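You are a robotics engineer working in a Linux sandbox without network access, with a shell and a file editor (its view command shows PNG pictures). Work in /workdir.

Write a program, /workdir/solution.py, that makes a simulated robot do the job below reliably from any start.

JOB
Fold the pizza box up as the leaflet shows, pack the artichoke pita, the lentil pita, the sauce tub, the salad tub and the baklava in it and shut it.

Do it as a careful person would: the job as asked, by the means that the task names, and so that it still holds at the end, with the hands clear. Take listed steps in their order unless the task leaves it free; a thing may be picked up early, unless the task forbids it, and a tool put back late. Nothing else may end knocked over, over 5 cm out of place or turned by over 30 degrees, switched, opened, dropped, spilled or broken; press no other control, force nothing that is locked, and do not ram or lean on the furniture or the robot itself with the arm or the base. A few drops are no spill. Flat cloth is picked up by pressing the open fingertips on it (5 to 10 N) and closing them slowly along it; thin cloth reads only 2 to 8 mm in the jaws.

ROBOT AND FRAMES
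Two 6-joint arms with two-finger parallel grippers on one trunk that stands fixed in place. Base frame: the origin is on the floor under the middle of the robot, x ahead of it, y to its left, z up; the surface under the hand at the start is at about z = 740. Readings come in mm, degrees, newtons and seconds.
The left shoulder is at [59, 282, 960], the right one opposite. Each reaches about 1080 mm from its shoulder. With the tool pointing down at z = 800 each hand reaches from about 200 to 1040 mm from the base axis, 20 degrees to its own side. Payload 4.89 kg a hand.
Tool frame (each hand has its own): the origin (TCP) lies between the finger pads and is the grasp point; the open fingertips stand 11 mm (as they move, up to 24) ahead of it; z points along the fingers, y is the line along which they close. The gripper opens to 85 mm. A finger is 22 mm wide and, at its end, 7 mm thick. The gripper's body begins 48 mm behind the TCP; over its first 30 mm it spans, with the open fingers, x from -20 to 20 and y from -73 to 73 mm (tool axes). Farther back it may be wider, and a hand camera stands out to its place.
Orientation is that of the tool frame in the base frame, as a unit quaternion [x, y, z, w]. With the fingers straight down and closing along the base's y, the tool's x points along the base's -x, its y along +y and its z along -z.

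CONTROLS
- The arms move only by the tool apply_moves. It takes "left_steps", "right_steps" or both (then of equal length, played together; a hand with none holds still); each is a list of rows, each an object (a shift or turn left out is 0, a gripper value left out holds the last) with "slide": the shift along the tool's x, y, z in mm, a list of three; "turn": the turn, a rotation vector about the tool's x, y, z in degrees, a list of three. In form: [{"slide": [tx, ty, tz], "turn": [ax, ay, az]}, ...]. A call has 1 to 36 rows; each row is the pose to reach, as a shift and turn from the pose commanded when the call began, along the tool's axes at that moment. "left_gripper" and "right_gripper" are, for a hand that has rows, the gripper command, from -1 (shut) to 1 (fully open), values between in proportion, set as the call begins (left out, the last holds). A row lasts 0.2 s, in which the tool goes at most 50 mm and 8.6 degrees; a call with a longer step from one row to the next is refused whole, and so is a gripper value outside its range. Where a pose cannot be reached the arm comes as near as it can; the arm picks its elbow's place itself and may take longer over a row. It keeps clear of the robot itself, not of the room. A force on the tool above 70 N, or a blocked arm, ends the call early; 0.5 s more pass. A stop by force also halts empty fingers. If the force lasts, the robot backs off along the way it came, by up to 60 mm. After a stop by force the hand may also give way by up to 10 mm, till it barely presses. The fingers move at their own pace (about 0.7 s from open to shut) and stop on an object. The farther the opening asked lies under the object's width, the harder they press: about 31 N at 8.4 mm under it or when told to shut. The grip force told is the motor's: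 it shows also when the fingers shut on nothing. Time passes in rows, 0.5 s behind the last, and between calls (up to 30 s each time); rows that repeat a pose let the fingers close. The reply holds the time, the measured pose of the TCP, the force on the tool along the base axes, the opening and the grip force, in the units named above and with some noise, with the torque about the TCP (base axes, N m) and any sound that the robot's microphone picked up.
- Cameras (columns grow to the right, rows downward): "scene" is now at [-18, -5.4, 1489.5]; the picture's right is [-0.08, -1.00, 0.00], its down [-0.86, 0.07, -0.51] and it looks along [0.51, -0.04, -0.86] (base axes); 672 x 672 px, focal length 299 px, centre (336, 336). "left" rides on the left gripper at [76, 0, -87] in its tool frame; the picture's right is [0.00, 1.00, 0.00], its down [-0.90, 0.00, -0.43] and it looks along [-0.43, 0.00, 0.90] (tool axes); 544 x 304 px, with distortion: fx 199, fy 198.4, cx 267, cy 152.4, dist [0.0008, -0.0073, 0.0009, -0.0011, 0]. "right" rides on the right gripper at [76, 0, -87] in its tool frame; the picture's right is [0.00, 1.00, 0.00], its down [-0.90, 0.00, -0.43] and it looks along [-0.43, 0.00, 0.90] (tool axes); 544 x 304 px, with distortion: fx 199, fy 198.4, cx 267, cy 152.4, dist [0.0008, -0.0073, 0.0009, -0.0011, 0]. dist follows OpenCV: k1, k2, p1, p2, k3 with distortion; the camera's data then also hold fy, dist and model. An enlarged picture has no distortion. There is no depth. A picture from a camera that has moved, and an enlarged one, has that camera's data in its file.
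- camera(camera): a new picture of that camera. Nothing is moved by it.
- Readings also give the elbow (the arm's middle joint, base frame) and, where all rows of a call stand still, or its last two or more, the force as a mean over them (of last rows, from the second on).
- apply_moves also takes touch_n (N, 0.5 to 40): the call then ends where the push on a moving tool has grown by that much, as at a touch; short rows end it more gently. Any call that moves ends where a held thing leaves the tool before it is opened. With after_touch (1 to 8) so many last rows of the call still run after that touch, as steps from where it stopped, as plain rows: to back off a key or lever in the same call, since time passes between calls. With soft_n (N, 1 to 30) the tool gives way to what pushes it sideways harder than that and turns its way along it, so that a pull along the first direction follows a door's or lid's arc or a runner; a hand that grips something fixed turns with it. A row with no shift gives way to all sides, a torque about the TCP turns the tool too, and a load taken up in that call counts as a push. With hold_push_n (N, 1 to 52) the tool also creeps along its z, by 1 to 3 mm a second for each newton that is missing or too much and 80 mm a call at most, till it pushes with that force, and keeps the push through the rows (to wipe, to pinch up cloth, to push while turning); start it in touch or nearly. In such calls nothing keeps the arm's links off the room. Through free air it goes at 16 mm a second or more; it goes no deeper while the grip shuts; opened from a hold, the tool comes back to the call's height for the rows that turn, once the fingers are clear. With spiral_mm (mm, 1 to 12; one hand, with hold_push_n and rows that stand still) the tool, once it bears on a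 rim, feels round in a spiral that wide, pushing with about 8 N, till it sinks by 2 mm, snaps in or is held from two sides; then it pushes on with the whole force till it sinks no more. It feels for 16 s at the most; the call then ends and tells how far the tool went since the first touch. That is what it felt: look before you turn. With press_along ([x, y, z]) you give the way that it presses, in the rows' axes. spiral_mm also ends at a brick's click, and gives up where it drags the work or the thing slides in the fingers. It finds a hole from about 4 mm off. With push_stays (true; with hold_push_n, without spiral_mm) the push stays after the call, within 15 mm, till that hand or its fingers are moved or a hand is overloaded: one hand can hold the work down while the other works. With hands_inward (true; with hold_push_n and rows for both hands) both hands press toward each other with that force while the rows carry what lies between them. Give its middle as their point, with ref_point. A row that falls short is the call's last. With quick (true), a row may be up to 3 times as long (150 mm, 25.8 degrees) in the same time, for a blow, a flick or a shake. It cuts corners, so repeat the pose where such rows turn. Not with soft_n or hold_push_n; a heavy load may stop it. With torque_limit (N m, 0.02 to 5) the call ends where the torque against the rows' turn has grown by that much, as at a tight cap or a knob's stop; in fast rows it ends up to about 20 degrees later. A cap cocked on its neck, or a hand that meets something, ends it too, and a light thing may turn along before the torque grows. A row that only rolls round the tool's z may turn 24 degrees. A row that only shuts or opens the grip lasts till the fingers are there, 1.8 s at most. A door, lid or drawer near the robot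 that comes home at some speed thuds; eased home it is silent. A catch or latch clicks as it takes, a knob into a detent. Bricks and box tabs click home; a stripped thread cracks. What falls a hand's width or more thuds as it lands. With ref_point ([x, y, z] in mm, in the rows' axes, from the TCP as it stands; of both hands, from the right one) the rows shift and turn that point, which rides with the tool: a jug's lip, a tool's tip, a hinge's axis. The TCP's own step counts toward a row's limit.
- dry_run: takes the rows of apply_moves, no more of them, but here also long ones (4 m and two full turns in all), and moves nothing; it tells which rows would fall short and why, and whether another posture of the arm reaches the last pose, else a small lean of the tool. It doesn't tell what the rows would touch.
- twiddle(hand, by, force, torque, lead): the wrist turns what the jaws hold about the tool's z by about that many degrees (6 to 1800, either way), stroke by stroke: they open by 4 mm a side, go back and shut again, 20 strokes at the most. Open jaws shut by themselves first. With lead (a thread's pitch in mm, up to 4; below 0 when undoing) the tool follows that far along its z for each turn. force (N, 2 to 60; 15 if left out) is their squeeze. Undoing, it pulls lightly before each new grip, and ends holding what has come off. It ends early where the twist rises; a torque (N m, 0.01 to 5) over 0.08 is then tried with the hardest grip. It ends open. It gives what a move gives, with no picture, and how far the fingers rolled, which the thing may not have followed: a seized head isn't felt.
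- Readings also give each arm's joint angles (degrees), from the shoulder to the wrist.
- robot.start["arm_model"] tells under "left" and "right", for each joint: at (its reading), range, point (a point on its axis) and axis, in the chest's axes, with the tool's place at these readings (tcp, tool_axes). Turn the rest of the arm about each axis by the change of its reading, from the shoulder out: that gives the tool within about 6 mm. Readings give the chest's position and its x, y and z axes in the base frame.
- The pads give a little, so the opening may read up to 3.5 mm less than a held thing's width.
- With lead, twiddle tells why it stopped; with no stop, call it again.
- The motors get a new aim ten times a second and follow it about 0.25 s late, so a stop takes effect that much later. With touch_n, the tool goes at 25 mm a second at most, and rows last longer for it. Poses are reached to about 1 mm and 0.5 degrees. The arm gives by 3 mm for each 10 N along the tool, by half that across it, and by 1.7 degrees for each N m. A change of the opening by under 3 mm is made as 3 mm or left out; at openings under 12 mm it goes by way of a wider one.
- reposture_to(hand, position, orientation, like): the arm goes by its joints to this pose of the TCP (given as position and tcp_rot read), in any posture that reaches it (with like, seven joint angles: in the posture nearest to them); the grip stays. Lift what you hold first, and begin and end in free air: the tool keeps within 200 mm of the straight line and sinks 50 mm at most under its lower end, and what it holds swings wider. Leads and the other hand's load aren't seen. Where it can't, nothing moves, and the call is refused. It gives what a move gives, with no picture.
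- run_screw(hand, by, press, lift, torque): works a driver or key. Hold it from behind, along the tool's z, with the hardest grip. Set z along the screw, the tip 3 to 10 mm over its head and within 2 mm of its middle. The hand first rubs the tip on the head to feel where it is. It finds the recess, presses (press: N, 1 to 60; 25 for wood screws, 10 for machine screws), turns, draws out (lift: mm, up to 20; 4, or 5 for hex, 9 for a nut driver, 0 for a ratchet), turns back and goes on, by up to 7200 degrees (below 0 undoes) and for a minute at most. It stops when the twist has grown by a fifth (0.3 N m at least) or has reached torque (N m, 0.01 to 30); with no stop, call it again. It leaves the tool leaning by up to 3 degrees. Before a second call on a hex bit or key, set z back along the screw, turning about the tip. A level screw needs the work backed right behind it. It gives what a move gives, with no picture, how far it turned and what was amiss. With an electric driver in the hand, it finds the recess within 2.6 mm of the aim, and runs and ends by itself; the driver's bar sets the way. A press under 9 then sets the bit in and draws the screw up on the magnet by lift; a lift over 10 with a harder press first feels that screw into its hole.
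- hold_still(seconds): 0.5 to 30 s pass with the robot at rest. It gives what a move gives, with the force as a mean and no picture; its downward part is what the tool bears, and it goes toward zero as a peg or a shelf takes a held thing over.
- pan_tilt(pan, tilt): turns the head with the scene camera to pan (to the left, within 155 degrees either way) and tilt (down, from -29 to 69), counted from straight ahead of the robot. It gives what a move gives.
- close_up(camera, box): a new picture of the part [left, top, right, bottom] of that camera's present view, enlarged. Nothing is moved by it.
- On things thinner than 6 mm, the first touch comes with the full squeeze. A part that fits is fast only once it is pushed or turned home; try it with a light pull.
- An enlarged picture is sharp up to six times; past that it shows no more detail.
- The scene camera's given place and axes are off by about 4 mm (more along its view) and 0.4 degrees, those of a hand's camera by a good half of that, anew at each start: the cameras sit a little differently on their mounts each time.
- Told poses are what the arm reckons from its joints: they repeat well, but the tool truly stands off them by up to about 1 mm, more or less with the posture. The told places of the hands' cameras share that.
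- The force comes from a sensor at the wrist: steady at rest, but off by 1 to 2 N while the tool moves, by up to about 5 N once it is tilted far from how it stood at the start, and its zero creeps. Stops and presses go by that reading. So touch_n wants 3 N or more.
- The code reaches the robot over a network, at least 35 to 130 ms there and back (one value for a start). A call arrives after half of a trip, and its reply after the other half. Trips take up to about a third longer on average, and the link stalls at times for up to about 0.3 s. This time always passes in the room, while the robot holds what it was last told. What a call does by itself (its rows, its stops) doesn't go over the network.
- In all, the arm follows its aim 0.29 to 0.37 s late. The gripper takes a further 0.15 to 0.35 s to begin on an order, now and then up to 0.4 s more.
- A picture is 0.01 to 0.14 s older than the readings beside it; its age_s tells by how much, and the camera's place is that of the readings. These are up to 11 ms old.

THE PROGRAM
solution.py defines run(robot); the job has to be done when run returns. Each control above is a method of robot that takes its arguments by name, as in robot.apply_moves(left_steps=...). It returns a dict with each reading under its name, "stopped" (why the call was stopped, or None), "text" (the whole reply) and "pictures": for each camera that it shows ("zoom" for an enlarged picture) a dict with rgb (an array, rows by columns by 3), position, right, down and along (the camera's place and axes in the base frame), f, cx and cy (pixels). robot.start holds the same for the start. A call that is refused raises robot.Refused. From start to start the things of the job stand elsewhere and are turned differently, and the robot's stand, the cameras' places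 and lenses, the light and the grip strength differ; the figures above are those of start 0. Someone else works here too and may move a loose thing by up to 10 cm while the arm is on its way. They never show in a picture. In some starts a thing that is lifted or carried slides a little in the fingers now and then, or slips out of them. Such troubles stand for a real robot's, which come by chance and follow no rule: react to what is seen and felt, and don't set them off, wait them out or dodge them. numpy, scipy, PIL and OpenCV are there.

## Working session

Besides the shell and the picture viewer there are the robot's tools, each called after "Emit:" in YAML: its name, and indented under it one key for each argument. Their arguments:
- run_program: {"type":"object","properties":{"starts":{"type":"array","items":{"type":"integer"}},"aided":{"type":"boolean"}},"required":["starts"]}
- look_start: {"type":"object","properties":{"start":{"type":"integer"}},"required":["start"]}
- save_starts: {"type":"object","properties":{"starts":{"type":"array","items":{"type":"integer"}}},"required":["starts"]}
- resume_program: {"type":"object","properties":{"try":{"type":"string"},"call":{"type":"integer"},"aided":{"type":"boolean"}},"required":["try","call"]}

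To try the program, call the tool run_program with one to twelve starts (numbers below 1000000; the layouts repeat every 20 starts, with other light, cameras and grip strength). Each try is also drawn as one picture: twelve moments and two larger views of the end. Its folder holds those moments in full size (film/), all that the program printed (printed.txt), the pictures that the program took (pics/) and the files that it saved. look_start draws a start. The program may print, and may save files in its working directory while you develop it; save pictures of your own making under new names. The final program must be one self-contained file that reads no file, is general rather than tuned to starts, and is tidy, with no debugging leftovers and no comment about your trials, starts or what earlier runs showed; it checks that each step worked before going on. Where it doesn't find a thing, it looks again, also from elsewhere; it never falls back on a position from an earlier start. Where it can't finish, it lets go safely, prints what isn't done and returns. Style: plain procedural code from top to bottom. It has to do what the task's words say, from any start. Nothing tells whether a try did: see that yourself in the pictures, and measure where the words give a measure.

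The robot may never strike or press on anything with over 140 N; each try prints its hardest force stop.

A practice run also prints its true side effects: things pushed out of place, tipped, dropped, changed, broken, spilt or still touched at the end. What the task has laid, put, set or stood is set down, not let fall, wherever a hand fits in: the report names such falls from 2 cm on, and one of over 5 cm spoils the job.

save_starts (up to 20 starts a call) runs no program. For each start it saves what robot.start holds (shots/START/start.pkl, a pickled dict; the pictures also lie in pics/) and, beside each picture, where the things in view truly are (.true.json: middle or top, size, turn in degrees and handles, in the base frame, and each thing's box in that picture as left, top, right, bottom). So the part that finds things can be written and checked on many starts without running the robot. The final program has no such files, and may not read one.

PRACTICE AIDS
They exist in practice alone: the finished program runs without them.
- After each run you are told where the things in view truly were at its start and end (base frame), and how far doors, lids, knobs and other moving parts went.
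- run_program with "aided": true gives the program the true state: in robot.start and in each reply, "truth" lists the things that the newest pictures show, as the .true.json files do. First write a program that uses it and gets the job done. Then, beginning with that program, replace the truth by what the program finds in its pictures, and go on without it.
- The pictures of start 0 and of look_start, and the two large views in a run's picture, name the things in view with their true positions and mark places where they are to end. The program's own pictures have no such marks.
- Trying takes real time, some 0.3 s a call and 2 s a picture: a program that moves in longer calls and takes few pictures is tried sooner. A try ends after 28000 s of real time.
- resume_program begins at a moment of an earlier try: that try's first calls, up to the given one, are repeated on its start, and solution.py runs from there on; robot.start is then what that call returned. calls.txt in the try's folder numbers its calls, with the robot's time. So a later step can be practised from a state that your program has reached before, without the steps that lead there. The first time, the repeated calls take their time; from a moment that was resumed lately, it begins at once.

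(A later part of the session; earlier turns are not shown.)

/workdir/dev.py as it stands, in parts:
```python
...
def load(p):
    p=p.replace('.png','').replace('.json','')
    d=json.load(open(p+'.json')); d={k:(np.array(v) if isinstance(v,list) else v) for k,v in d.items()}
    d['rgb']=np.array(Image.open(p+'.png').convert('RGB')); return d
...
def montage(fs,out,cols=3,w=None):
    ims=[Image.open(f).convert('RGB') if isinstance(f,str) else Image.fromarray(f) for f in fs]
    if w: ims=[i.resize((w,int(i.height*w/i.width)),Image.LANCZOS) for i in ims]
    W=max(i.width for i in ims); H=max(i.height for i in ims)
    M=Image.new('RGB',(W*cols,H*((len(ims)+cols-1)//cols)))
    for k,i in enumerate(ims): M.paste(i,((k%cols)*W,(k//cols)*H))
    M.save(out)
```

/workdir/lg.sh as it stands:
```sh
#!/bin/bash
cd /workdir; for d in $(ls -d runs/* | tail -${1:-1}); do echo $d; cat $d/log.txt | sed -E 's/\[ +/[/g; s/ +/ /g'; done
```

```bash
cd /workdir; cat src/base.py src/fold.py
```

```text
import re
import numpy as np
import cv2
from scipy.spatial.transform import Rotation as Rot

HANDS = ('left', 'right')
S = {}


def unit(v):
    v = np.asarray(v, float)
    return v / np.linalg.norm(v)


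def rot(axis, deg):
    return Rot.from_rotvec(unit(axis) * np.radians(deg)).as_matrix()


def note(reply):
    S['last'] = reply
    return reply


def measured(hand):
    r = S['last']
    return np.array(r[hand + '_position'], float), Rot.from_quat(r[hand + '_tcp_rot']).as_matrix()


def force(hand):
    return np.array(S['last'][hand + '_ft_force'], float)


def between(a, b, t):
    turn = Rot.from_matrix(a[1].T @ b[1]).as_rotvec()
    return a[0] + (b[0] - a[0]) * t, a[1] @ Rot.from_rotvec(turn * t).as_matrix()


def gap(a, b):
    return np.linalg.norm(b[0] - a[0]), np.degrees(Rot.from_matrix(a[1].T @ b[1]).magnitude())


def play(paths, grips=None, step=45.0, **options):
    """Moves the hands together through their lists of TCP poses."""
    grips = grips or {}
    count = max(len(p) for p in paths.values())
    paths = {h: [S['aim'][h]] + list(p) + [p[-1]] * (count - len(p)) for h, p in paths.items()}
    rows = {h: [] for h in paths}
    for k in range(count):
        gaps = [gap(p[k], p[k + 1]) for p in paths.values()]
        n = max(1, int(np.ceil(max(max(d / step, a / 8.0) for d, a in gaps) - 1e-6)))
        for h, p in paths.items():
            rows[h] += [between(p[k], p[k + 1], (i + 1) / n) for i in range(n)]
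    first, total = 0, len(next(iter(rows.values())))
    while first < total:
        args = dict(options)
        for h in rows:
            p0, r0 = S['aim'][h]
            args[h + '_steps'] = [{'slide': (r0.T @ (p - p0)).tolist(),
                                   'turn': Rot.from_matrix(r0.T @ r).as_rotvec(degrees=True).tolist()}
                                  for p, r in rows[h][first:first + 36]]
            if h in grips:
                args[h + '_gripper'] = float(np.clip(grips[h] / 42.5 - 1, -1, 1))
        reply = note(S['robot'].apply_moves(**args))
        for h in rows:
            S['aim'][h] = rows[h][first:first + 36][-1]
            astray = np.linalg.norm(force(h)) < 3 and gap(S['aim'][h], measured(h))[0] > 2.5
            if reply['stopped'] or 'hold_push_n' in options or astray:
                S['aim'][h] = measured(h)
        if reply['stopped']:
            if 'left the tool' in reply['stopped'] and not S.get('carrying'):
                done = first + int(re.search(r'in row (\d+)', reply['text']).group(1)) - 1
                return play({h: rows[h][done:] for h in rows}, grips, step, **options)
            break
        first += 36
    return reply


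def begin(robot):
    S['robot'] = robot
    note(robot.start)
    S['aim'] = {h: measured(h) for h in HANDS}


UP = np.array([0.0, 0.0, 1.0])
DOWN = np.diag([-1.0, 1.0, -1.0])
SIDE = {'left': 1, 'right': -1}
OTHER = {'left': 'right', 'right': 'left'}


def finger_length(width):
    return 24 - 57.15 * (1 - np.sqrt(1 - ((width / 2 - 6.5) / 57.15) ** 2))


def attitude(yaw, lean=(0, 0)):
    """The tool pointing down, turned by yaw, its upper end leaning toward x and y."""
    return Rot.from_rotvec([-lean[1], lean[0], 0], degrees=True).as_matrix() @ rot(UP, yaw) @ DOWN


def heading(hand, p):
    d = p[:2] - [60, 420 * SIDE[hand]]
    return np.degrees(np.arctan2(d[1], d[0]) + SIDE[hand] * np.arcsin(min(1, 137.5 / np.linalg.norm(d))))


def split(hand, pose):
    """Yaw and lean of a pose, the yaw within half a turn of the arm's heading."""
    p, r = pose
    up = -r[:, 2]
    lean = up[:2] / max(np.linalg.norm(up[:2]), 1e-9) * np.degrees(np.arccos(np.clip(up[2], -1, 1)))
    flat = (attitude(0, lean) @ DOWN).T @ r @ DOWN
    ahead = heading(hand, p + 242 * up)
    return ahead + (np.degrees(np.arctan2(flat[1, 0], flat[0, 0])) - ahead + 180) % 360 - 180, lean


def swing(hand, a, b, parts=4):
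    """Poses from a to b that turn the way which the wrist allows."""
    (ya, la), (yb, lb) = split(hand, a), split(hand, b)
    return [(a[0] + (b[0] - a[0]) * t, attitude(ya + (yb - ya) * t, la + (lb - la) * t))
            for t in np.arange(1, parts + 1) / parts]


def raised(pose, height):
    p, r = pose
    return np.array([p[0], p[1], max(p[2], S['table'] + height)]), r


def travel(goals, grips=None, height=100):
    """Takes the hands up, over and down to their goals."""
    paths = {}
    for hand, goal in goals.items():
        up = raised(S['aim'][hand], height)
        paths[hand] = [up] + swing(hand, up, raised(goal, height)) + [goal]
    return play(paths, grips)


def on_box(x, y, z):
    return S['box'][0] + S['box'][1] @ [x, y, z]


def box_pose(point, yaw, lean=(0, 0), spot=(0, 0, 0)):
    """The TCP pose that puts a spot of the tool at a point of the box's frame."""
    r = S['box'][1] @ attitude(yaw, lean)
    return on_box(*point) - r @ np.array(spot, float), r


def box_force(hand):
    return S['box'][1].T @ force(hand)


def shifted(pose, by):
    return pose[0] + by, pose[1]


def hold_pose(hand, x, y):
    return box_pose((x, y, 7), -90 * SIDE[hand], (12 if x > 0 else 0, 22 * SIDE[hand]), (11, 0, finger_length(0)))


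def push(hand, poses, direction, newtons, **options):
    along = (S['aim'][hand][1].T @ direction).tolist()
    return play({hand: poses}, hold_push_n=newtons, press_along=along, **options)


def press_down(hand, newtons, brace=(0, 0, 0)):
    pose = S['aim'][hand]
    push(hand, [pose] * 3 + [shifted(pose, S['box'][1] @ brace)] * 2, -UP, newtons, push_stays=True)
    S['holder'] = hand, measured(hand)[0]


def follow_holder():
    """The box slides with the hand that holds it down."""
    hand, before = S['holder']
    now = measured(hand)[0]
    S['box'] = S['box'][0] + (now - before) * [1, 1, 0], S['box'][1]
    S['holder'] = hand, now


def let_up(hand):
    play({hand: [shifted(S['aim'][hand], UP * 45)]})
    S['aim'][hand] = measured(hand)


def drag(by):
    hand = 'right'
    travel({hand: hold_pose(hand, -45, 0)}, {hand: 0})
    push(hand, [S['aim'][hand]] * 2, -UP, 12)
    start = S['aim'][hand]
    push(hand, [shifted(start, np.array(by) * t) for t in (0.25, 0.5, 0.75, 1)], -UP, 12)
    show('dragged', hand)
    S['box'] = S['box'][0] + by, S['box'][1]
    let_up(hand)


def arc(centre, radius, angles):
    return [(centre[0] + radius * np.cos(a), centre[1] + radius * np.sin(a)) for a in np.radians(angles)]


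def pry(hand, tip, hinge, radius, outward, newtons=20):
    edge = hinge + radius
    reach = edge - newtons / 1.7
    play({hand: [tip(edge + 8, -1), tip(edge + 2, -1.5), tip(edge - 5, -1.5), tip(reach, -1.5), tip(reach, -1.5)]})
    for _ in range(3):
        show('edge', hand)
        missing = newtons - force(hand) @ outward
        if abs(missing) < 2.5:
            break
        reach -= missing / 1.7
        play({hand: [tip(reach, -1.5)] * 2})
    overlap = edge - reach
    play({hand: [tip(hinge + radius * np.cos(a) - overlap * np.cos(a / 2), radius * np.sin(a) - overlap * np.sin(a / 2) * (a > 0.3))
           for a in np.radians([3, 7, 12, 17, 24, 32, 41, 50, 58])]})
    show('pried', hand)
    follow_holder()
    play({hand: [tip(*p) for p in arc((hinge, 0), radius + 8, [50, 30, 6])]})


def fold_side(s):
    hand = 'left' if s > 0 else 'right'
    holder, own, width = OTHER[hand], SIDE[hand], 30
    spot = (11, s * own * width / 2, finger_length(width))

    def tip(x, z, lean=0):
        return box_pose((s * x, own * 11, z), -90 * own, (8 * s, own * lean), spot)

    travel({hand: tip(163, 6), holder: hold_pose(holder, -45 if s > 0 else 35, 0)}, {hand: width, holder: 0})
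    press_down(holder, 45, (0 if s > 0 else -5, 0, 0))
    show('hold', holder)
    pry(hand, tip, 101.5, 53, S['box'][1] @ [s, 0, 0])
    show('back', hand, holder)
    play({hand: [tip(150, 6), tip(138, 10), tip(128, 22), tip(119, 34, 4)]})
    show('under', hand)
    play({hand: [tip(106, 41, 10), tip(92, 41, 16), tip(80, 37, 20), tip(70, 29, 20), tip(63, 20, 20), tip(60, 12, 20), tip(60, 7, 20), tip(60, 7, 20)]})
    show('flat', hand, holder)
    play({hand: [tip(64, 21, 20), tip(75, 35, 20), tip(92, 45, 20), tip(110, 48, 20), tip(115, 70, 20)]})
    show('free', hand)
    if s > 0:
        let_up(holder)


def fold_ear(s, end):
    hand = 'left' if end > 0 else 'right'
    holder, own, width = OTHER[hand], SIDE[hand], 50

    def inner(u, v, z=33):
        return box_pose((s * (101.5 - u + width / 2), end * (104 + v), z), -90 * own, (0, 0), (0, 0, finger_length(width)))

    travel({hand: inner(-46, 27)}, {hand: width})
    play({hand: [inner(-25, 31), inner(-5, 36), inner(15, 36), inner(30, 26), inner(38, 12), inner(38, -5), inner(34, -18), inner(28, -26)]})
    play({hand: [inner(28, -26)]}, {hand: 4})
    show('squeezed', hand)
    play({hand: [inner(28, -26)] * 2 + [inner(35, -15), inner(38, 0), inner(32, 14), inner(30, 16, 65)]}, {hand: width})
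    show('free', hand)


def fold_front():
    hand, holder, width, span, x = 'right', 'left', 46, 40, 0

    def outer(y, z, lean=6):
        return box_pose((x, -y, z), 0, (0, -lean), (0, -width / 2, finger_length(width)))

    def shut(y, z, lean):
        return box_pose((x, -y, z), 0, (0, lean), (0, 0, finger_length(0)))

    def inner(y, z, lean=0):
        return box_pose((x, -y, z), 0, (0, lean), (0, span / 2, finger_length(span)))

    let_up(holder)
    travel({hand: outer(226, 6), holder: hold_pose(holder, 0, 60)}, {hand: width}, 60)
    press_down(holder, 45)
    pry(hand, outer, 163, 54.5, S['box'][1] @ [0, -1, 0], 18)
    play({hand: [outer(*p) for p in [(212, 6), (203, 10), (198, 26)] + arc((106.5, -10), 103, [32, 44, 56, 68, 80, 92, 104])]})
    show('raised', hand)
    play({hand: [outer(110, 94), outer(150, 88), outer(185, 84), outer(190, 112)]})
    show('rest', hand)
    play({hand: [shut(200, 112, -15), shut(200, 70, -30), shut(175, 40, -30)]}, {hand: 0})
    show('under', hand)
    play({hand: [shut(*p, -30) for p in arc((110, 0), 68, [45, 58, 71, 84, 94])]})
    show('up', hand)
    play({hand: [shut(97, 68, -24), shut(89, 66, -16)]})
    show('wipe', hand)
    play({hand: [shut(85, 61, -10), shut(83, 55, -5), shut(83, 48, -5), shut(83, 48, -5)]})
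    show('over', hand)
    play({hand: [shut(88, 60, -10), shut(105, 75, -20), shut(130, 85, -30), shut(155, 90, -35)]})
    show('rest', hand)
    play({hand: [inner(140, 90, -35), inner(135, 88, -35)]}, {hand: span})
    play({hand: [inner(*p) for p in [(115, 84, -35), (98, 80, -30), (84, 73, -25)]]})
    show('again', hand)
    play({hand: [inner(*p) for p in [(76, 64, -20), (73, 55, -15)]]})
    show('level', hand)
    play({hand: [inner(*p) for p in [(74, 46, -10), (76, 38, -5), (79, 30, 0)]]})
    show('down', hand)
    play({hand: [shut(y, z, 0) for y, z in [(100, 28), (102, 25), (103.5, 20), (103.5, 14), (103.5, 10), (103.5, 10)]]}, {hand: 0})
    show('squeezed', hand)
    robot_snap()
    play({hand: [S['aim'][hand]] * 2 + [shut(103.5, 90, 0)]}, {hand: 30})
    show('open', hand)
    robot_snap()
```

```bash
cd /workdir; cat src/dbg.py src/e1.py; ls runs | tail -8; ls runs/025_start13 runs/025_start13/pics; ./lg.sh 1
```

```text
import re
np.set_printoptions(precision=1, suppress=True, linewidth=200)


def truth(r=None):
    t = (r or S['last']).get('truth')
    return {x['name']: x for x in (t['things'] if isinstance(t, dict) else t)} if t else {}


def angles(r=None):
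    t = truth(r)
    s = ' '.join('%s=%.0f' % (''.join(w[0] for w in k.split()[2:]), v['now']) for k, v in sorted(t.items()) if 'now' in v and abs(v['now']) > 1.5)
    b = t.get('pizza box')
    return s + (' box %d,%d,%d y%d t%d' % (*b['centre'], b['yaw'], b['tilt']) if b else '')


def log(*a):
    if S.get('mock'):
        return
    with open('log.txt', 'a') as f:
        print(*a, file=f)


def show(tag, *hands):
    r = S['last']
    c, B = S.get('frame', (np.zeros(3), np.eye(3)))
    snd = [l for l in r['text'].split('\n') if 'sound' in l or 'heard' in l]
    log(tag, 't%.0f' % r['time_s'], *['%s%s F%s w%.0f' % (h[0], B.T @ (measured(h)[0] - c), B.T @ force(h), r[h + '_grip_width']) for h in hands],
          (r['stopped'] or '')[:70], *snd, angles())


def snap(p, size=112, cam='scene'):
    c = S['robot'].start['pictures']['scene'] if 'scenecam' not in S else S['scenecam']
    d = np.asarray(p) - c['position']
    u = c['cx'] + c['f'] * (d @ c['right']) / (d @ c['along'])
    v = c['cy'] + c['f'] * (d @ c['down']) / (d @ c['along'])
    return S['robot'].close_up(camera=cam, box=[int(u - size / 2), int(v - size / 2), int(u + size / 2), int(v + size / 2)])


def robot_snap():
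    for c in ('left', 'right'):
        S['robot'].camera(camera=c)


def true_frame():
    b = truth().get('pizza box')
    if b and not S.get('mock'):
        S['box'] = np.array([b['centre'][0], b['centre'][1], 740.0]), rot(UP, b['yaw'])
    S['frame'] = S['box']


class Counted:
    def __init__(self, robot):
        self.r = robot
        self.n = 0

    def __getattr__(self, k):
        v = getattr(self.r, k)
        if not callable(v) or k == 'Refused':
            return v

        def f(**a):
            self.n += 1
            r = v(**a)
            extra = [l for l in r['text'].split('\n') if not re.match(r'(time_s|stops so far|left joints allow|right joints allow|left_|right_|chest |head pan|Picture|picture|$)', l)]
            if extra and k not in ('camera', 'close_up'):
                log('  #%d' % self.n, ' | '.join(extra)[:400])
            return r
        return f


def staged(robot, stages, resume=None):
    import pickle
    mock = type(robot).__name__ == 'Mock'
    S.clear()
    begin(Counted(robot))
    S['table'] = 740.0
    if mock:
        b = truth()['pizza box']
        S['box'] = np.array([b['centre'][0], b['centre'][1], 740.0]), rot(UP, b['yaw'])
        S['mock'] = True
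    elif resume:
        st = pickle.load(open('/workdir/runs/%s/state_%d.pkl' % resume[:2], 'rb'))
        S['robot'].n = resume[1]
        S.update(st)
        stages = stages[[n for n, _ in stages].index(resume[2]):]
    for name, fn in stages:
        if mock:
            robot.tag = name
        true_frame()
        log('==', name, 'from call', S['robot'].n)
        fn()
        if not mock:
            pickle.dump({k: v for k, v in S.items() if k not in ('robot', 'last')}, open('state_%d.pkl' % S['robot'].n, 'wb'))
    log('== end at call', S['robot'].n)


def layout():
    import json
    b = truth()['pizza box']['centre']
    for i in range(20):
        for t in json.load(open('/workdir/shots/%d/pics/000_scene.true.json' % i))['things']:
            if t['name'] == 'pizza box' and np.linalg.norm(np.subtract(t['centre'], b)) < 3:
                return json.load(open('/workdir/edges.json'))[str(i)]


def true_drag():
    c, B = S['box']
    drag([layout()['front'] + 24 + 154.5 * B[0, 0] - c[0], 25, 0])


def run(robot):
    staged(robot, [('drag', true_drag), ('far', lambda: fold_side(1)), ('near', lambda: fold_side(-1)), ('ear1', lambda: fold_ear(1, -1)), ('ear2', lambda: fold_ear(-1, -1)), ('front', fold_front)], ('020_start13', 29, 'front'))
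019_start1
019_start13
020_start13
021_start13
022_start13
023_start13
024_start13
025_start13
runs/025_start13:
calls.txt
film
film.png
log.txt
pics
printed.txt
solution.py
state_52.pkl

runs/025_start13/pics:
065_left.json
065_left.png
066_right.json
066_right.png
069_left.json
069_left.png
070_right.json
070_right.png
runs/025_start13
== front from call 29
edge t76 r[0.7 -191. 23.2] F[2.1 -17.3 3.5] w50 lbe=-35 lfe=91 ls=82 rbe=-34 rfe=90 rs=82 box 475,104,741 y-6 t0
pried t78 r[0.6 -164.5 69.6] F[0.3 -10.1 11.6] w50 iw=50 lbe=-36 lfe=91 ls=82 rbe=-34 rfe=90 rs=82 wt=12 box 476,104,741 y-6 t0
raised t82 r[0.3 -59.3 115.2] F[0.6 -0.4 2.3] w47 fw=81 iw=43 lbe=-36 lfe=91 ls=82 rbe=-34 rfe=90 rs=82 wt=12 box 476,104,741 y-6 t0
rest t85 r[1.1 -167.5 136.3] F[0. 0.7 -0.5] w46 fw=38 iw=22 lbe=-36 lfe=91 ls=82 rbe=-34 rfe=90 rs=82 wt=2 box 476,104,741 y-6 t0
under t86 r[1.5 -185.3 60.3] F[-0.2 0.1 -1.2] w0 fw=38 iw=22 lbe=-36 lfe=91 ls=82 rbe=-34 rfe=90 rs=82 wt=2 box 476,104,741 y-6 t0
up t88 r[1. -115.6 88.3] F[0.2 -2.9 -0.6] w0 fw=90 iw=24 lbe=-36 lfe=91 ls=82 rbe=-34 rfe=91 rs=82 wt=4 box 476,104,741 y-6 t0
wipe t89 r[1.9 -94.4 90.8] F[0.3 -6.5 3.3] w0 fw=95 iw=40 lbe=-36 lfe=139 ls=82 rbe=-34 rfe=138 rs=82 wt=16 box 476,104,741 y-6 t0
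over t91 r[2. -82.8 82.3] F[-1.9 -5. 22.7] w0 fw=96 iw=35 lbe=-36 lfe=145 ls=82 rbe=-34 rfe=144 rs=82 wt=52 box 476,104,741 y-6 t0
rest t93 r[1.3 -166.6 109.5] F[-0. 0.3 -1.3] w0 fw=50 iw=22 lbe=-36 lfe=91 ls=82 rbe=-34 rfe=90 rs=82 wt=24 box 476,104,741 y-6 t0
again t95 r[1.2 -109.2 85.7] F[-0.7 -0.3 0.4] w40 fw=86 iw=31 lbe=-36 lfe=91 ls=82 rbe=-34 rfe=90 rs=82 wt=35 box 476,104,741 y-6 t0
level t96 r[1.8 -96.2 74.7] F[0.5 -1.2 5.2] w40 fw=91 iw=45 lbe=-36 lfe=98 ls=82 rbe=-34 rfe=97 rs=82 wt=46 box 476,104,741 y-6 t0
down t98 r[1.9 -91.4 61.1] F[-2.1 13.3 19.1] w46 fw=88 iw=94 lbe=-36 lfe=89 ls=83 rbe=-34 rfe=89 rs=83 wt=31 box 476,104,741 y-6 t0
squeezed t100 r[2.9 -95.2 59.1] F[-7.5 5.1 57. ] w24 fw=89 iw=106 lbe=-36 lfe=89 ls=84 rbe=-34 rfe=89 rs=84 wt=36 box 476,104,741 y-6 t0
open t102 r[1.2 -101.4 113.8] F[0.2 0.7 -0.2] w30 fw=50 iw=56 lbe=-36 ls=82 rbe=-34 rs=82 wt=24 box 476,103,741 y-6 t0
== end at call 52
```

```bash
cd /workdir; python3 -c "
from dev import *
montage(['runs/025_start13/pics/065_left.png','runs/025_start13/pics/066_right.png','runs/025_start13/pics/069_left.png','runs/025_start13/pics/070_right.png'],'pics/m.png',2,800)
"; cat shots/13/pics/000_scene.true.json | python3 -c "
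import json,sys
d=json.load(sys.stdin)
for t in d['things']: print(t)
"; ls pics start0 start0/pics; cat dev.py
```

```text
{'name': 'pizza box', 'centre': [457.0, 77.0, 741.0], 'size': [203.0, 213.0, 3.0], 'yaw': -6.0, 'tilt': 0, 'foot_top_z': [740.0, 743.0], 'box': [263, 319, 340, 380]}
{'name': 'artichoke pita', 'centre': [458.0, -223.0, 753.0], 'size': [100.0, 54.0, 26.0], 'yaw': 18.0, 'tilt': 0, 'foot_top_z': [740.0, 766.0], 'box': [391, 327, 416, 355]}
{'name': 'pizza box inside', 'top': [457.0, 79.0, 743.0], 'size': [176.0, 176.0], 'yaw': -6.0}
{'name': 'lentil pita', 'centre': [670.0, -278.0, 753.0], 'size': [100.0, 54.0, 26.0], 'yaw': -161.0, 'tilt': 0, 'foot_top_z': [740.0, 766.0], 'box': [394, 281, 416, 304]}
{'name': 'sauce tub', 'centre': [651.0, -170.0, 754.0], 'size': [53.0, 53.0, 28.0], 'yaw': -88.0, 'tilt': 0, 'foot_top_z': [740.0, 768.0], 'box': [369, 287, 385, 303]}
{'name': 'salad tub', 'centre': [440.0, -313.0, 754.0], 'size': [53.0, 53.0, 28.0], 'yaw': 88.0, 'tilt': 0, 'foot_top_z': [740.0, 768.0], 'box': [423, 336, 442, 354]}
{'name': 'baklava', 'centre': [326.0, -261.0, 752.0], 'size': [68.0, 46.0, 24.0], 'yaw': -149.0, 'tilt': 0, 'foot_top_z': [740.0, 764.0], 'box': [413, 371, 431, 392]}
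{'name': 'box leaflet', 'centre': [794.0, 80.0, 873.0], 'size': [420.0, 193.0, 265.0], 'yaw': -90.0, 'tilt': 0, 'foot_top_z': [740.0, 1005.0], 'box': [230, 194, 366, 291]}
{'name': 'pizza box right side', 'centre': [584.0, 65.0, 741.0], 'moves': 'turns', 'axis': [-0.1, -1.0, 0.0], 'pivot': [558.0, 67.0, 741.0], 'now': 0.0, 'shut_open': [90.0, 0.0], 'box': [277, 307, 340, 323]}
{'name': 'pizza box right front ear', 'centre': [571.0, -67.0, 741.0], 'handles': [[564.0, -89.0, 741.0]], 'moves': 'turns', 'axis': [-1.0, 0.1, 0.0], 'pivot': [575.0, -38.0, 741.0], 'now': -0.0, 'shut_open': [90.0, 0.0], 'box': [339, 311, 358, 323]}
{'name': 'pizza box right back ear', 'centre': [597.0, 197.0, 741.0], 'handles': [[595.0, 220.0, 741.0]], 'moves': 'turns', 'axis': [1.0, -0.1, 0.0], 'pivot': [595.0, 167.0, 741.0], 'now': 0.0, 'shut_open': [90.0, 0.0], 'box': [259, 307, 279, 319]}
{'name': 'tall divider', 'centre': [430.0, -505.0, 790.0], 'size': [88.0, 5.0, 84.0], 'yaw': 0.0, 'tilt': 0, 'foot_top_z': [748.0, 832.0], 'box': [491, 324, 511, 360]}
{'name': 'medium divider', 'centre': [430.0, -465.0, 782.0], 'size': [88.0, 5.0, 68.0], 'yaw': 0.0, 'tilt': 0, 'foot_top_z': [748.0, 816.0], 'box': [476, 327, 494, 361]}
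{'name': 'slotted comb', 'centre': [566.0, -565.0, 764.0], 'size': [240.0, 8.0, 32.0], 'yaw': -90.0, 'tilt': 0, 'foot_top_z': [748.0, 780.0], 'box': [462, 305, 539, 315]}
{'name': 'short divider', 'centre': [430.0, -545.0, 774.0], 'size': [88.0, 5.0, 52.0], 'yaw': 0.0, 'tilt': 0, 'foot_top_z': [748.0, 800.0], 'box': [507, 330, 519, 360]}
{'name': 'slotted comb', 'centre': [614.0, -565.0, 764.0], 'size': [240.0, 8.0, 32.0], 'yaw': -90.0, 'tilt': 0, 'foot_top_z': [748.0, 780.0], 'box': [458, 294, 532, 303]}
pics:
a.png
lay.png
m.png
m0.png
m1.png

start0:
pics

start0/pics:
000_left.json
000_left.png
000_right.json
000_right.png
000_scene.json
000_scene.png
import json, numpy as np, cv2, glob
from PIL import Image
def load(p):
    p=p.replace('.png','').replace('.json','')
    d=json.load(open(p+'.json')); d={k:(np.array(v) if isinstance(v,list) else v) for k,v in d.items()}
    d['rgb']=np.array(Image.open(p+'.png').convert('RGB')); return d
def proj(c,P):
    P=np.asarray(P,float)-c['position']
    z=P@c['along']; x=P@c['right']/z; y=P@c['down']/z
    if c.get('dist') is not None:
        k1,k2,p1,p2,k3=c['dist']; r=x*x+y*y; g=1+k1*r+k2*r*r+k3*r**3
        x,y=x*g+2*p1*x*y+p2*(r+2*x*x), y*g+p1*(r+2*y*y)+2*p2*x*y
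    return np.stack([c['cx']+c['f']*x,c['cy']+c.get('fy',c['f'])*y],-1)
def rect(c,o,yaw,z,xr,yr,s):
    a=np.radians(yaw); ex=np.array([np.cos(a),np.sin(a),0]); ey=np.array([-np.sin(a),np.cos(a),0])
    X,Y=np.meshgrid(np.arange(xr[1],xr[0],-1/s),np.arange(yr[1],yr[0],-1/s),indexing='ij')
    P=np.array([o[0],o[1],z])+X[...,None]*ex+Y[...,None]*ey
    uv=(proj(c,P)-0.5).astype(np.float32)
    return cv2.remap(c['rgb'],uv[...,0],uv[...,1],cv2.INTER_CUBIC)
def montage(fs,out,cols=3,w=None):
    ims=[Image.open(f).convert('RGB') if isinstance(f,str) else Image.fromarray(f) for f in fs]
    if w: ims=[i.resize((w,int(i.height*w/i.width)),Image.LANCZOS) for i in ims]
    W=max(i.width for i in ims); H=max(i.height for i in ims)
    M=Image.new('RGB',(W*cols,H*((len(ims)+cols-1)//cols)))
    for k,i in enumerate(ims): M.paste(i,((k%cols)*W,(k//cols)*H))
    M.save(out)
```

View /workdir/pics/m.png

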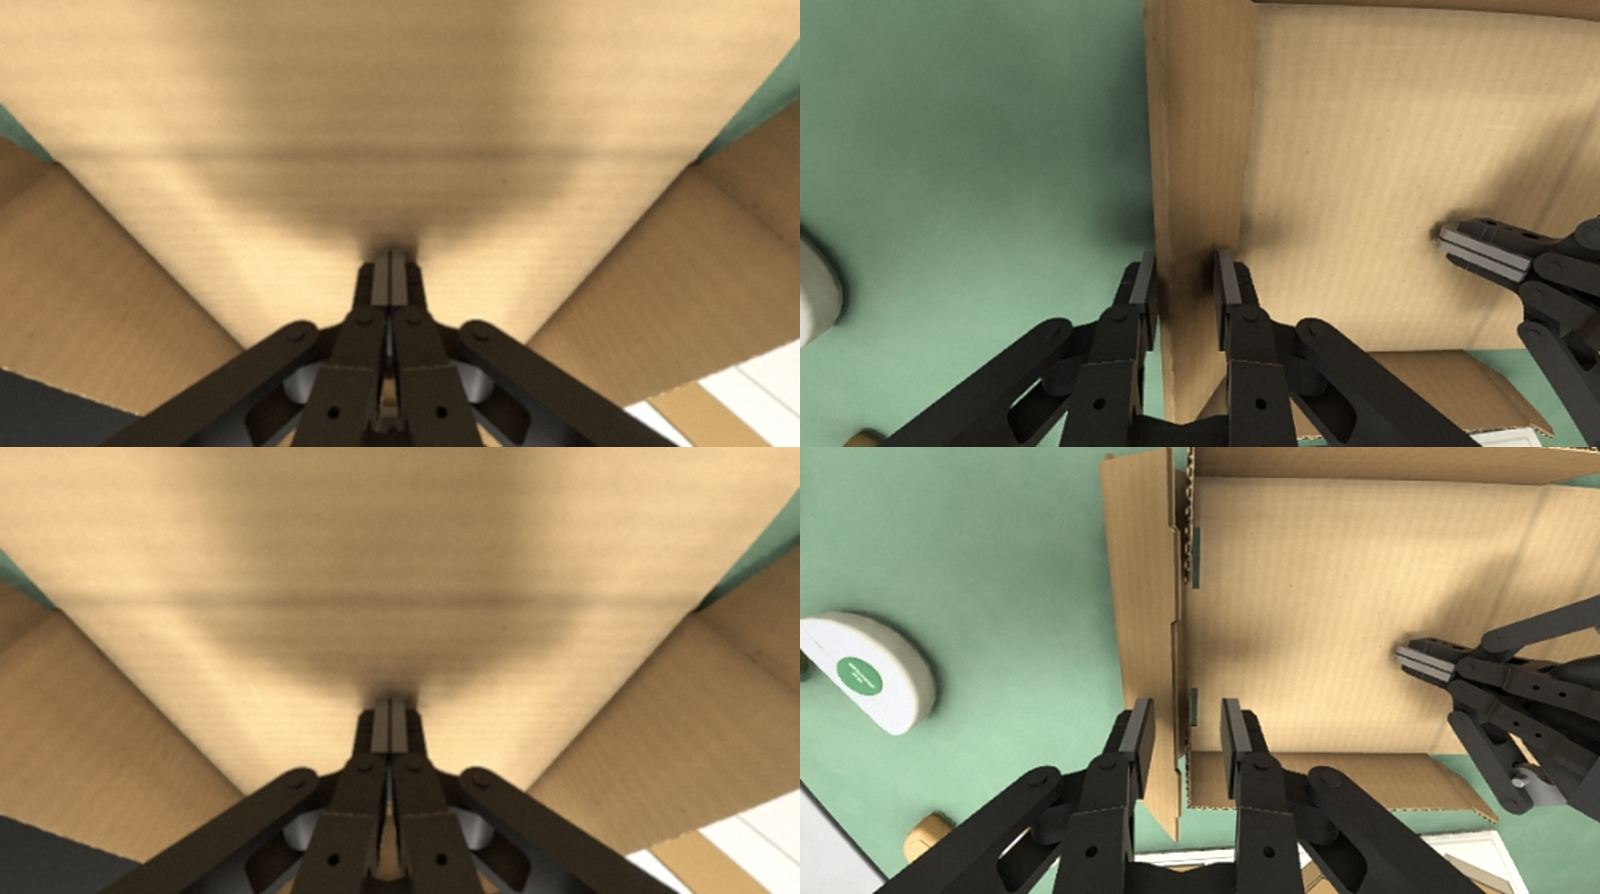

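```bash
cd /workdir; grep -h -E "^(flat|free|squeezed)" runs/018_start*/log.txt runs/019_start*/log.txt runs/020_start13/log.txt runs/017*/log.txt | cut -c1-230; ls runs; cat runs/020_start13/calls.txt | cut -c1-150 | head -32
```

```text
flat t21 l[56.1  8.1 44.1] F[14.6 -4.1 25.3] w36 r[-45.2   3.9  28.5] F[-7.4 -4.4 39.6] w0  rbe=-48 rfe=-48 rs=153 box 430,222,741 y2 t0
free t25 l[104.    8.3  97.7] F[-0.1 -0.6  1.4] w30  rbe=-34 rfe=-34 rs=82 box 430,222,741 y2 t0
flat t38 r[-50.9  -7.5  37.5] F[-6.2  3.8 13.2] w46 l[50.4 -1.8 28.5] F[ 4.6 -0.2 40.5] w0  lbe=-75 lfe=-75 ls=160 rbe=-32 rfe=-33 rs=82 box 433,222,741 y2 t0
free t40 r[-104.7   -9.2   97.4] F[ 0.4 -0.3  0.4] w32  lbe=-37 lfe=-37 ls=85 rbe=-32 rfe=-33 rs=82 box 433,222,741 y2 t0
squeezed t50 r[ 97.5 -78.1  54.3] F[-2.2  0.3  0.3] w8  lbe=-37 ls=85 rbe=-32 rfe=172 rs=88 box 430,222,741 y2 t0
free t53 r[  96.8 -120.5   86.3] F[-0.3 -0.2 -0.3] w50  lbe=-37 ls=85 rbe=-32 rfe=91 rs=81 box 430,222,741 y2 t0
squeezed t60 r[-98.6 -78.3  54.5] F[-1.8  0.3  2.1] w8  lbe=-37 lfe=172 ls=89 rbe=-32 rs=81 box 431,222,741 y2 t0
free t62 r[ -96.5 -120.3   86.3] F[-0.  -0.2 -0.8] w50  lbe=-37 lfe=92 ls=82 rbe=-32 rs=81 box 431,222,741 y2 t0
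flat t27 l[52.7  8.4 41.8] F[ 6.9 -3.5 19.5] w33 r[-44.6   2.   28.4] F[-6.1 -6.7 38.9] w0  rbe=-76 rfe=-76 rs=160 box 427,219,741 y-1 t0
free t30 l[103.6   8.9  97.1] F[-0.7 -0.5  0.7] w30  rbe=-36 rfe=-36 rs=83 box 427,219,741 y-1 t0
flat t46 r[-48.7  -9.   35.2] F[-0.1  0.4  1.2] w30 l[45.4 -0.9 28.3] F[ 3.8 -2.  40.3] w0  ls=20 rbe=-36 rfe=-36 rs=82 box 432,219,741 y-1 t0
free t48 r[-104.3   -8.7   97.9] F[-0.1  0.1  0.5] w30  ls=20 rbe=-36 rfe=-36 rs=82 box 432,219,741 y-1 t0
squeezed t55 r[ 98.7 -78.1  55.3] F[1.7 0.4 1.9] w8  ls=20 rbe=-36 rfe=172 rs=91 box 432,219,741 y-1 t0
free t58 r[  96.  -120.    86.3] F[-0.4 -0.5 -0.3] w50  ls=20 rbe=-36 rfe=92 rs=82 box 432,219,741 y-1 t0
squeezed t65 r[-98.7 -77.7  54.3] F[-0.1 -0.3  0.3] w4  ls=20 rbe=-36 rfe=92 rs=82 box 432,219,741 y-1 t0
free t68 r[ -96.6 -119.8   87. ] F[-0.4 -0.5 -0.2] w50  ls=20 rbe=-36 rfe=92 rs=82 box 432,219,741 y-1 t0
squeezed t93 r[ 15.3 -90.9  41.8] F[-0.2 -2.9  6.2] w18  fw=90 iw=125 ls=20 rbe=-36 rfe=90 rs=87 wt=40 box 432,227,741 y-1 t0
flat t26 l[53.6  8.  42.2] F[ 5.9 -2.5 15.5] w32 r[-45.2   1.   28.3] F[-7.4 -4.9 40. ] w0  rbe=-70 rfe=-70 rs=159 box 476,101,741 y-6 t0
free t28 l[104.1   8.3  96.9] F[ 0.  -1.1 -1.6] w30  rbe=-34 rfe=-34 rs=82 box 476,101,741 y-6 t0
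flat t44 r[-48.9  -8.3  35.3] F[-0.4  0.6 -0.5] w30 l[46.6 -1.6 28.2] F[ 3.  -1.4 41.1] w0  ls=18 rbe=-32 rfe=-32 rs=81 box 482,100,741 y-6 t0
free t46 r[-103.8   -8.6   97.9] F[ 0.1  0.9 -0.9] w30  ls=18 rbe=-32 rfe=-32 rs=81 box 482,100,741 y-6 t0
squeezed t53 r[ 99.1 -77.8  55. ] F[2.4 0.9 1.6] w8  ls=18 rbe=-32 rfe=172 rs=90 box 482,100,741 y-6 t0
free t56 r[  96.5 -120.4   86.3] F[0.5 0.3 0. ] w50  ls=18 rbe=-32 rfe=91 rs=81 box 482,100,741 y-6 t0
squeezed t62 r[-98.2 -77.6  54.3] F[ 0.8  0.2 -0.3] w4  ls=18 rbe=-32 rfe=91 rs=81 box 482,100,741 y-6 t0
free t65 r[ -96.5 -119.5   86.1] F[ 0.   0.6 -0.8] w50  ls=18 rbe=-32 rfe=91 rs=81 box 482,100,741 y-6 t0
squeezed t89 r[ 16.4 -90.5  44.1] F[-0.5 -3.6 13.9] w40  fw=90 iw=122 ls=18 rbe=-32 rfe=90 rs=86 wt=30 box 482,100,741 y-5 t0
flat t26 l[51.8  8.3 42.2] F[ 5.6 -2.5 17.2] w33 r[-45.3   1.1  28.4] F[-8.5 -6.6 45.4] w0  rbe=-74 rfe=-74 rs=160 box 476,101,741 y-6 t0
free t28 l[104.    9.9  97.3] F[-1.3 -0.8 -0.9] w30  rbe=-35 rfe=-35 rs=82 box 476,101,741 y-6 t0
flat t45 r[-48.2  -8.6  42.9] F[-4.7  1.4 17. ] w31 l[41.9 -1.6 28.2] F[ 6.4 -0.7 45.3] w0  lbe=-75 lfe=-75 ls=160 rbe=-34 rfe=-34 rs=82 box 478,101,741 y-6 t0
free t47 r[-102.1   -9.6   98.9] F[ 0.   0.7 -1.4] w30  lbe=-35 lfe=-35 ls=82 rbe=-34 rfe=-34 rs=82 box 478,101,741 y-6 t0
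squeezed t55 r[ 99.5 -77.9  55. ] F[1.8 0.5 1.3] w8  lfe=-35 ls=82 rbe=-34 rfe=172 rs=90 box 478,101,741 y-6 t0
free t58 r[  96.8 -119.7   86.7] F[0.5 0.4 0. ] w50  lfe=-35 ls=82 rbe=-34 rfe=90 rs=82 box 478,101,741 y-6 t0
squeezed t65 r[-98.9 -78.5  55.4] F[1.4 0.6 2. ] w8  lfe=172 ls=90 rbe=-34 rfe=90 rs=82 box 478,101,741 y-6 t0
free t67 r[ -96.2 -120.7   86.6] F[0.  0.5 0. ] w50  lfe=91 ls=82 rbe=-34 rfe=90 rs=82 box 478,101,741 y-6 t0
squeezed t95 r[ 14.1 -88.1  38.8] F[0.7 0.2 6. ] w58  fw=86 iw=105 lfe=90 ls=83 rbe=-34 rfe=89 rs=83 wt=9 box 477,102,741 y-6 t0
flat t24 l[48.2 39.1 32.5] F[-0.5  0.   1.4] w30 r[-39.2 -17.1  13. ] F[-6.   1.8 39.5] w88  rs=4 box 428,218,741 y1 t0
free t26 l[103.5  38.9  97.2] F[-0.2 -0.6  0.5] w30  rs=4 box 428,218,741 y1 t0
flat t40 r[-48.6 -39.6  34. ] F[-0.1  0.3  1.1] w30 l[42.3 19.9 18.6] F[-1.  -4.2 38.2] w78  rs=4 box 431,219,741 y1 t0
free t42 r[-104.5  -39.8   98.3] F[0.1 0.3 0.2] w30  rs=4 box 431,219,741 y1 t0
squeezed t54 r[ 98.5 -78.1  54.9] F[-0.3 -0.3  0.1] w5  rs=4 box 431,219,741 y1 t0
free t58 r[  96.1 -120.    86.6] F[-0.1 -0.3 -0.8] w50  rs=4 box 431,219,741 y1 t0
squeezed t65 r[-99.1 -78.   54.4] F[ 0.1 -0.7  0.4] w4  rs=4 box 431,219,741 y1 t0
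free t67 r[ -96.4 -120.2   86.7] F[-0.3 -0.2 -0.4] w50  rs=4 box 431,219,741 y1 t0
squeezed t88 r[ -0.2 -90.   35.9] F[-0.1 -0.7  0.7] w0  iw=3 rs=4 wt=5 box 431,220,741 y1 t0
002_start12
003_start1
004_start1
005_start1
006_start1
007_start1
008_start1
009_start1
010_start1
011_start1
012_start1
013_start1
014_start1
015_start1
016_start1
017_start1
018_start1
019_start1
019_start13
020_start13
021_start13
022_start13
023_start13
024_start13
025_start13
1 5.5 s apply_moves
2 6.6 s apply_moves
3 8.1 s apply_moves
4 9.0 s apply_moves
5 13.4 s apply_moves
6 15.1 s apply_moves
7 17.6 s apply_moves
8 20.1 s apply_moves
9 21.4 s apply_moves
10 22.9 s apply_moves
11 25.9 s apply_moves
12 28.4 s apply_moves
13 29.3 s apply_moves
14 32.4 s apply_moves
15 34.1 s apply_moves
16 36.6 s apply_moves
17 39.1 s apply_moves
18 40.4 s apply_moves
19 41.8 s apply_moves
20 44.7 s apply_moves
21 47.0 s apply_moves
22 49.9 s apply_moves
23 53.1 s apply_moves
24 54.6 s apply_moves
25 57.9 s apply_moves
26 60.8 s apply_moves
27 63.1 s apply_moves
28 64.8 s apply_moves
29 67.3 s apply_moves
30 71.0 s apply_moves
31 73.3 s apply_moves
32 75.8 s apply_moves
```

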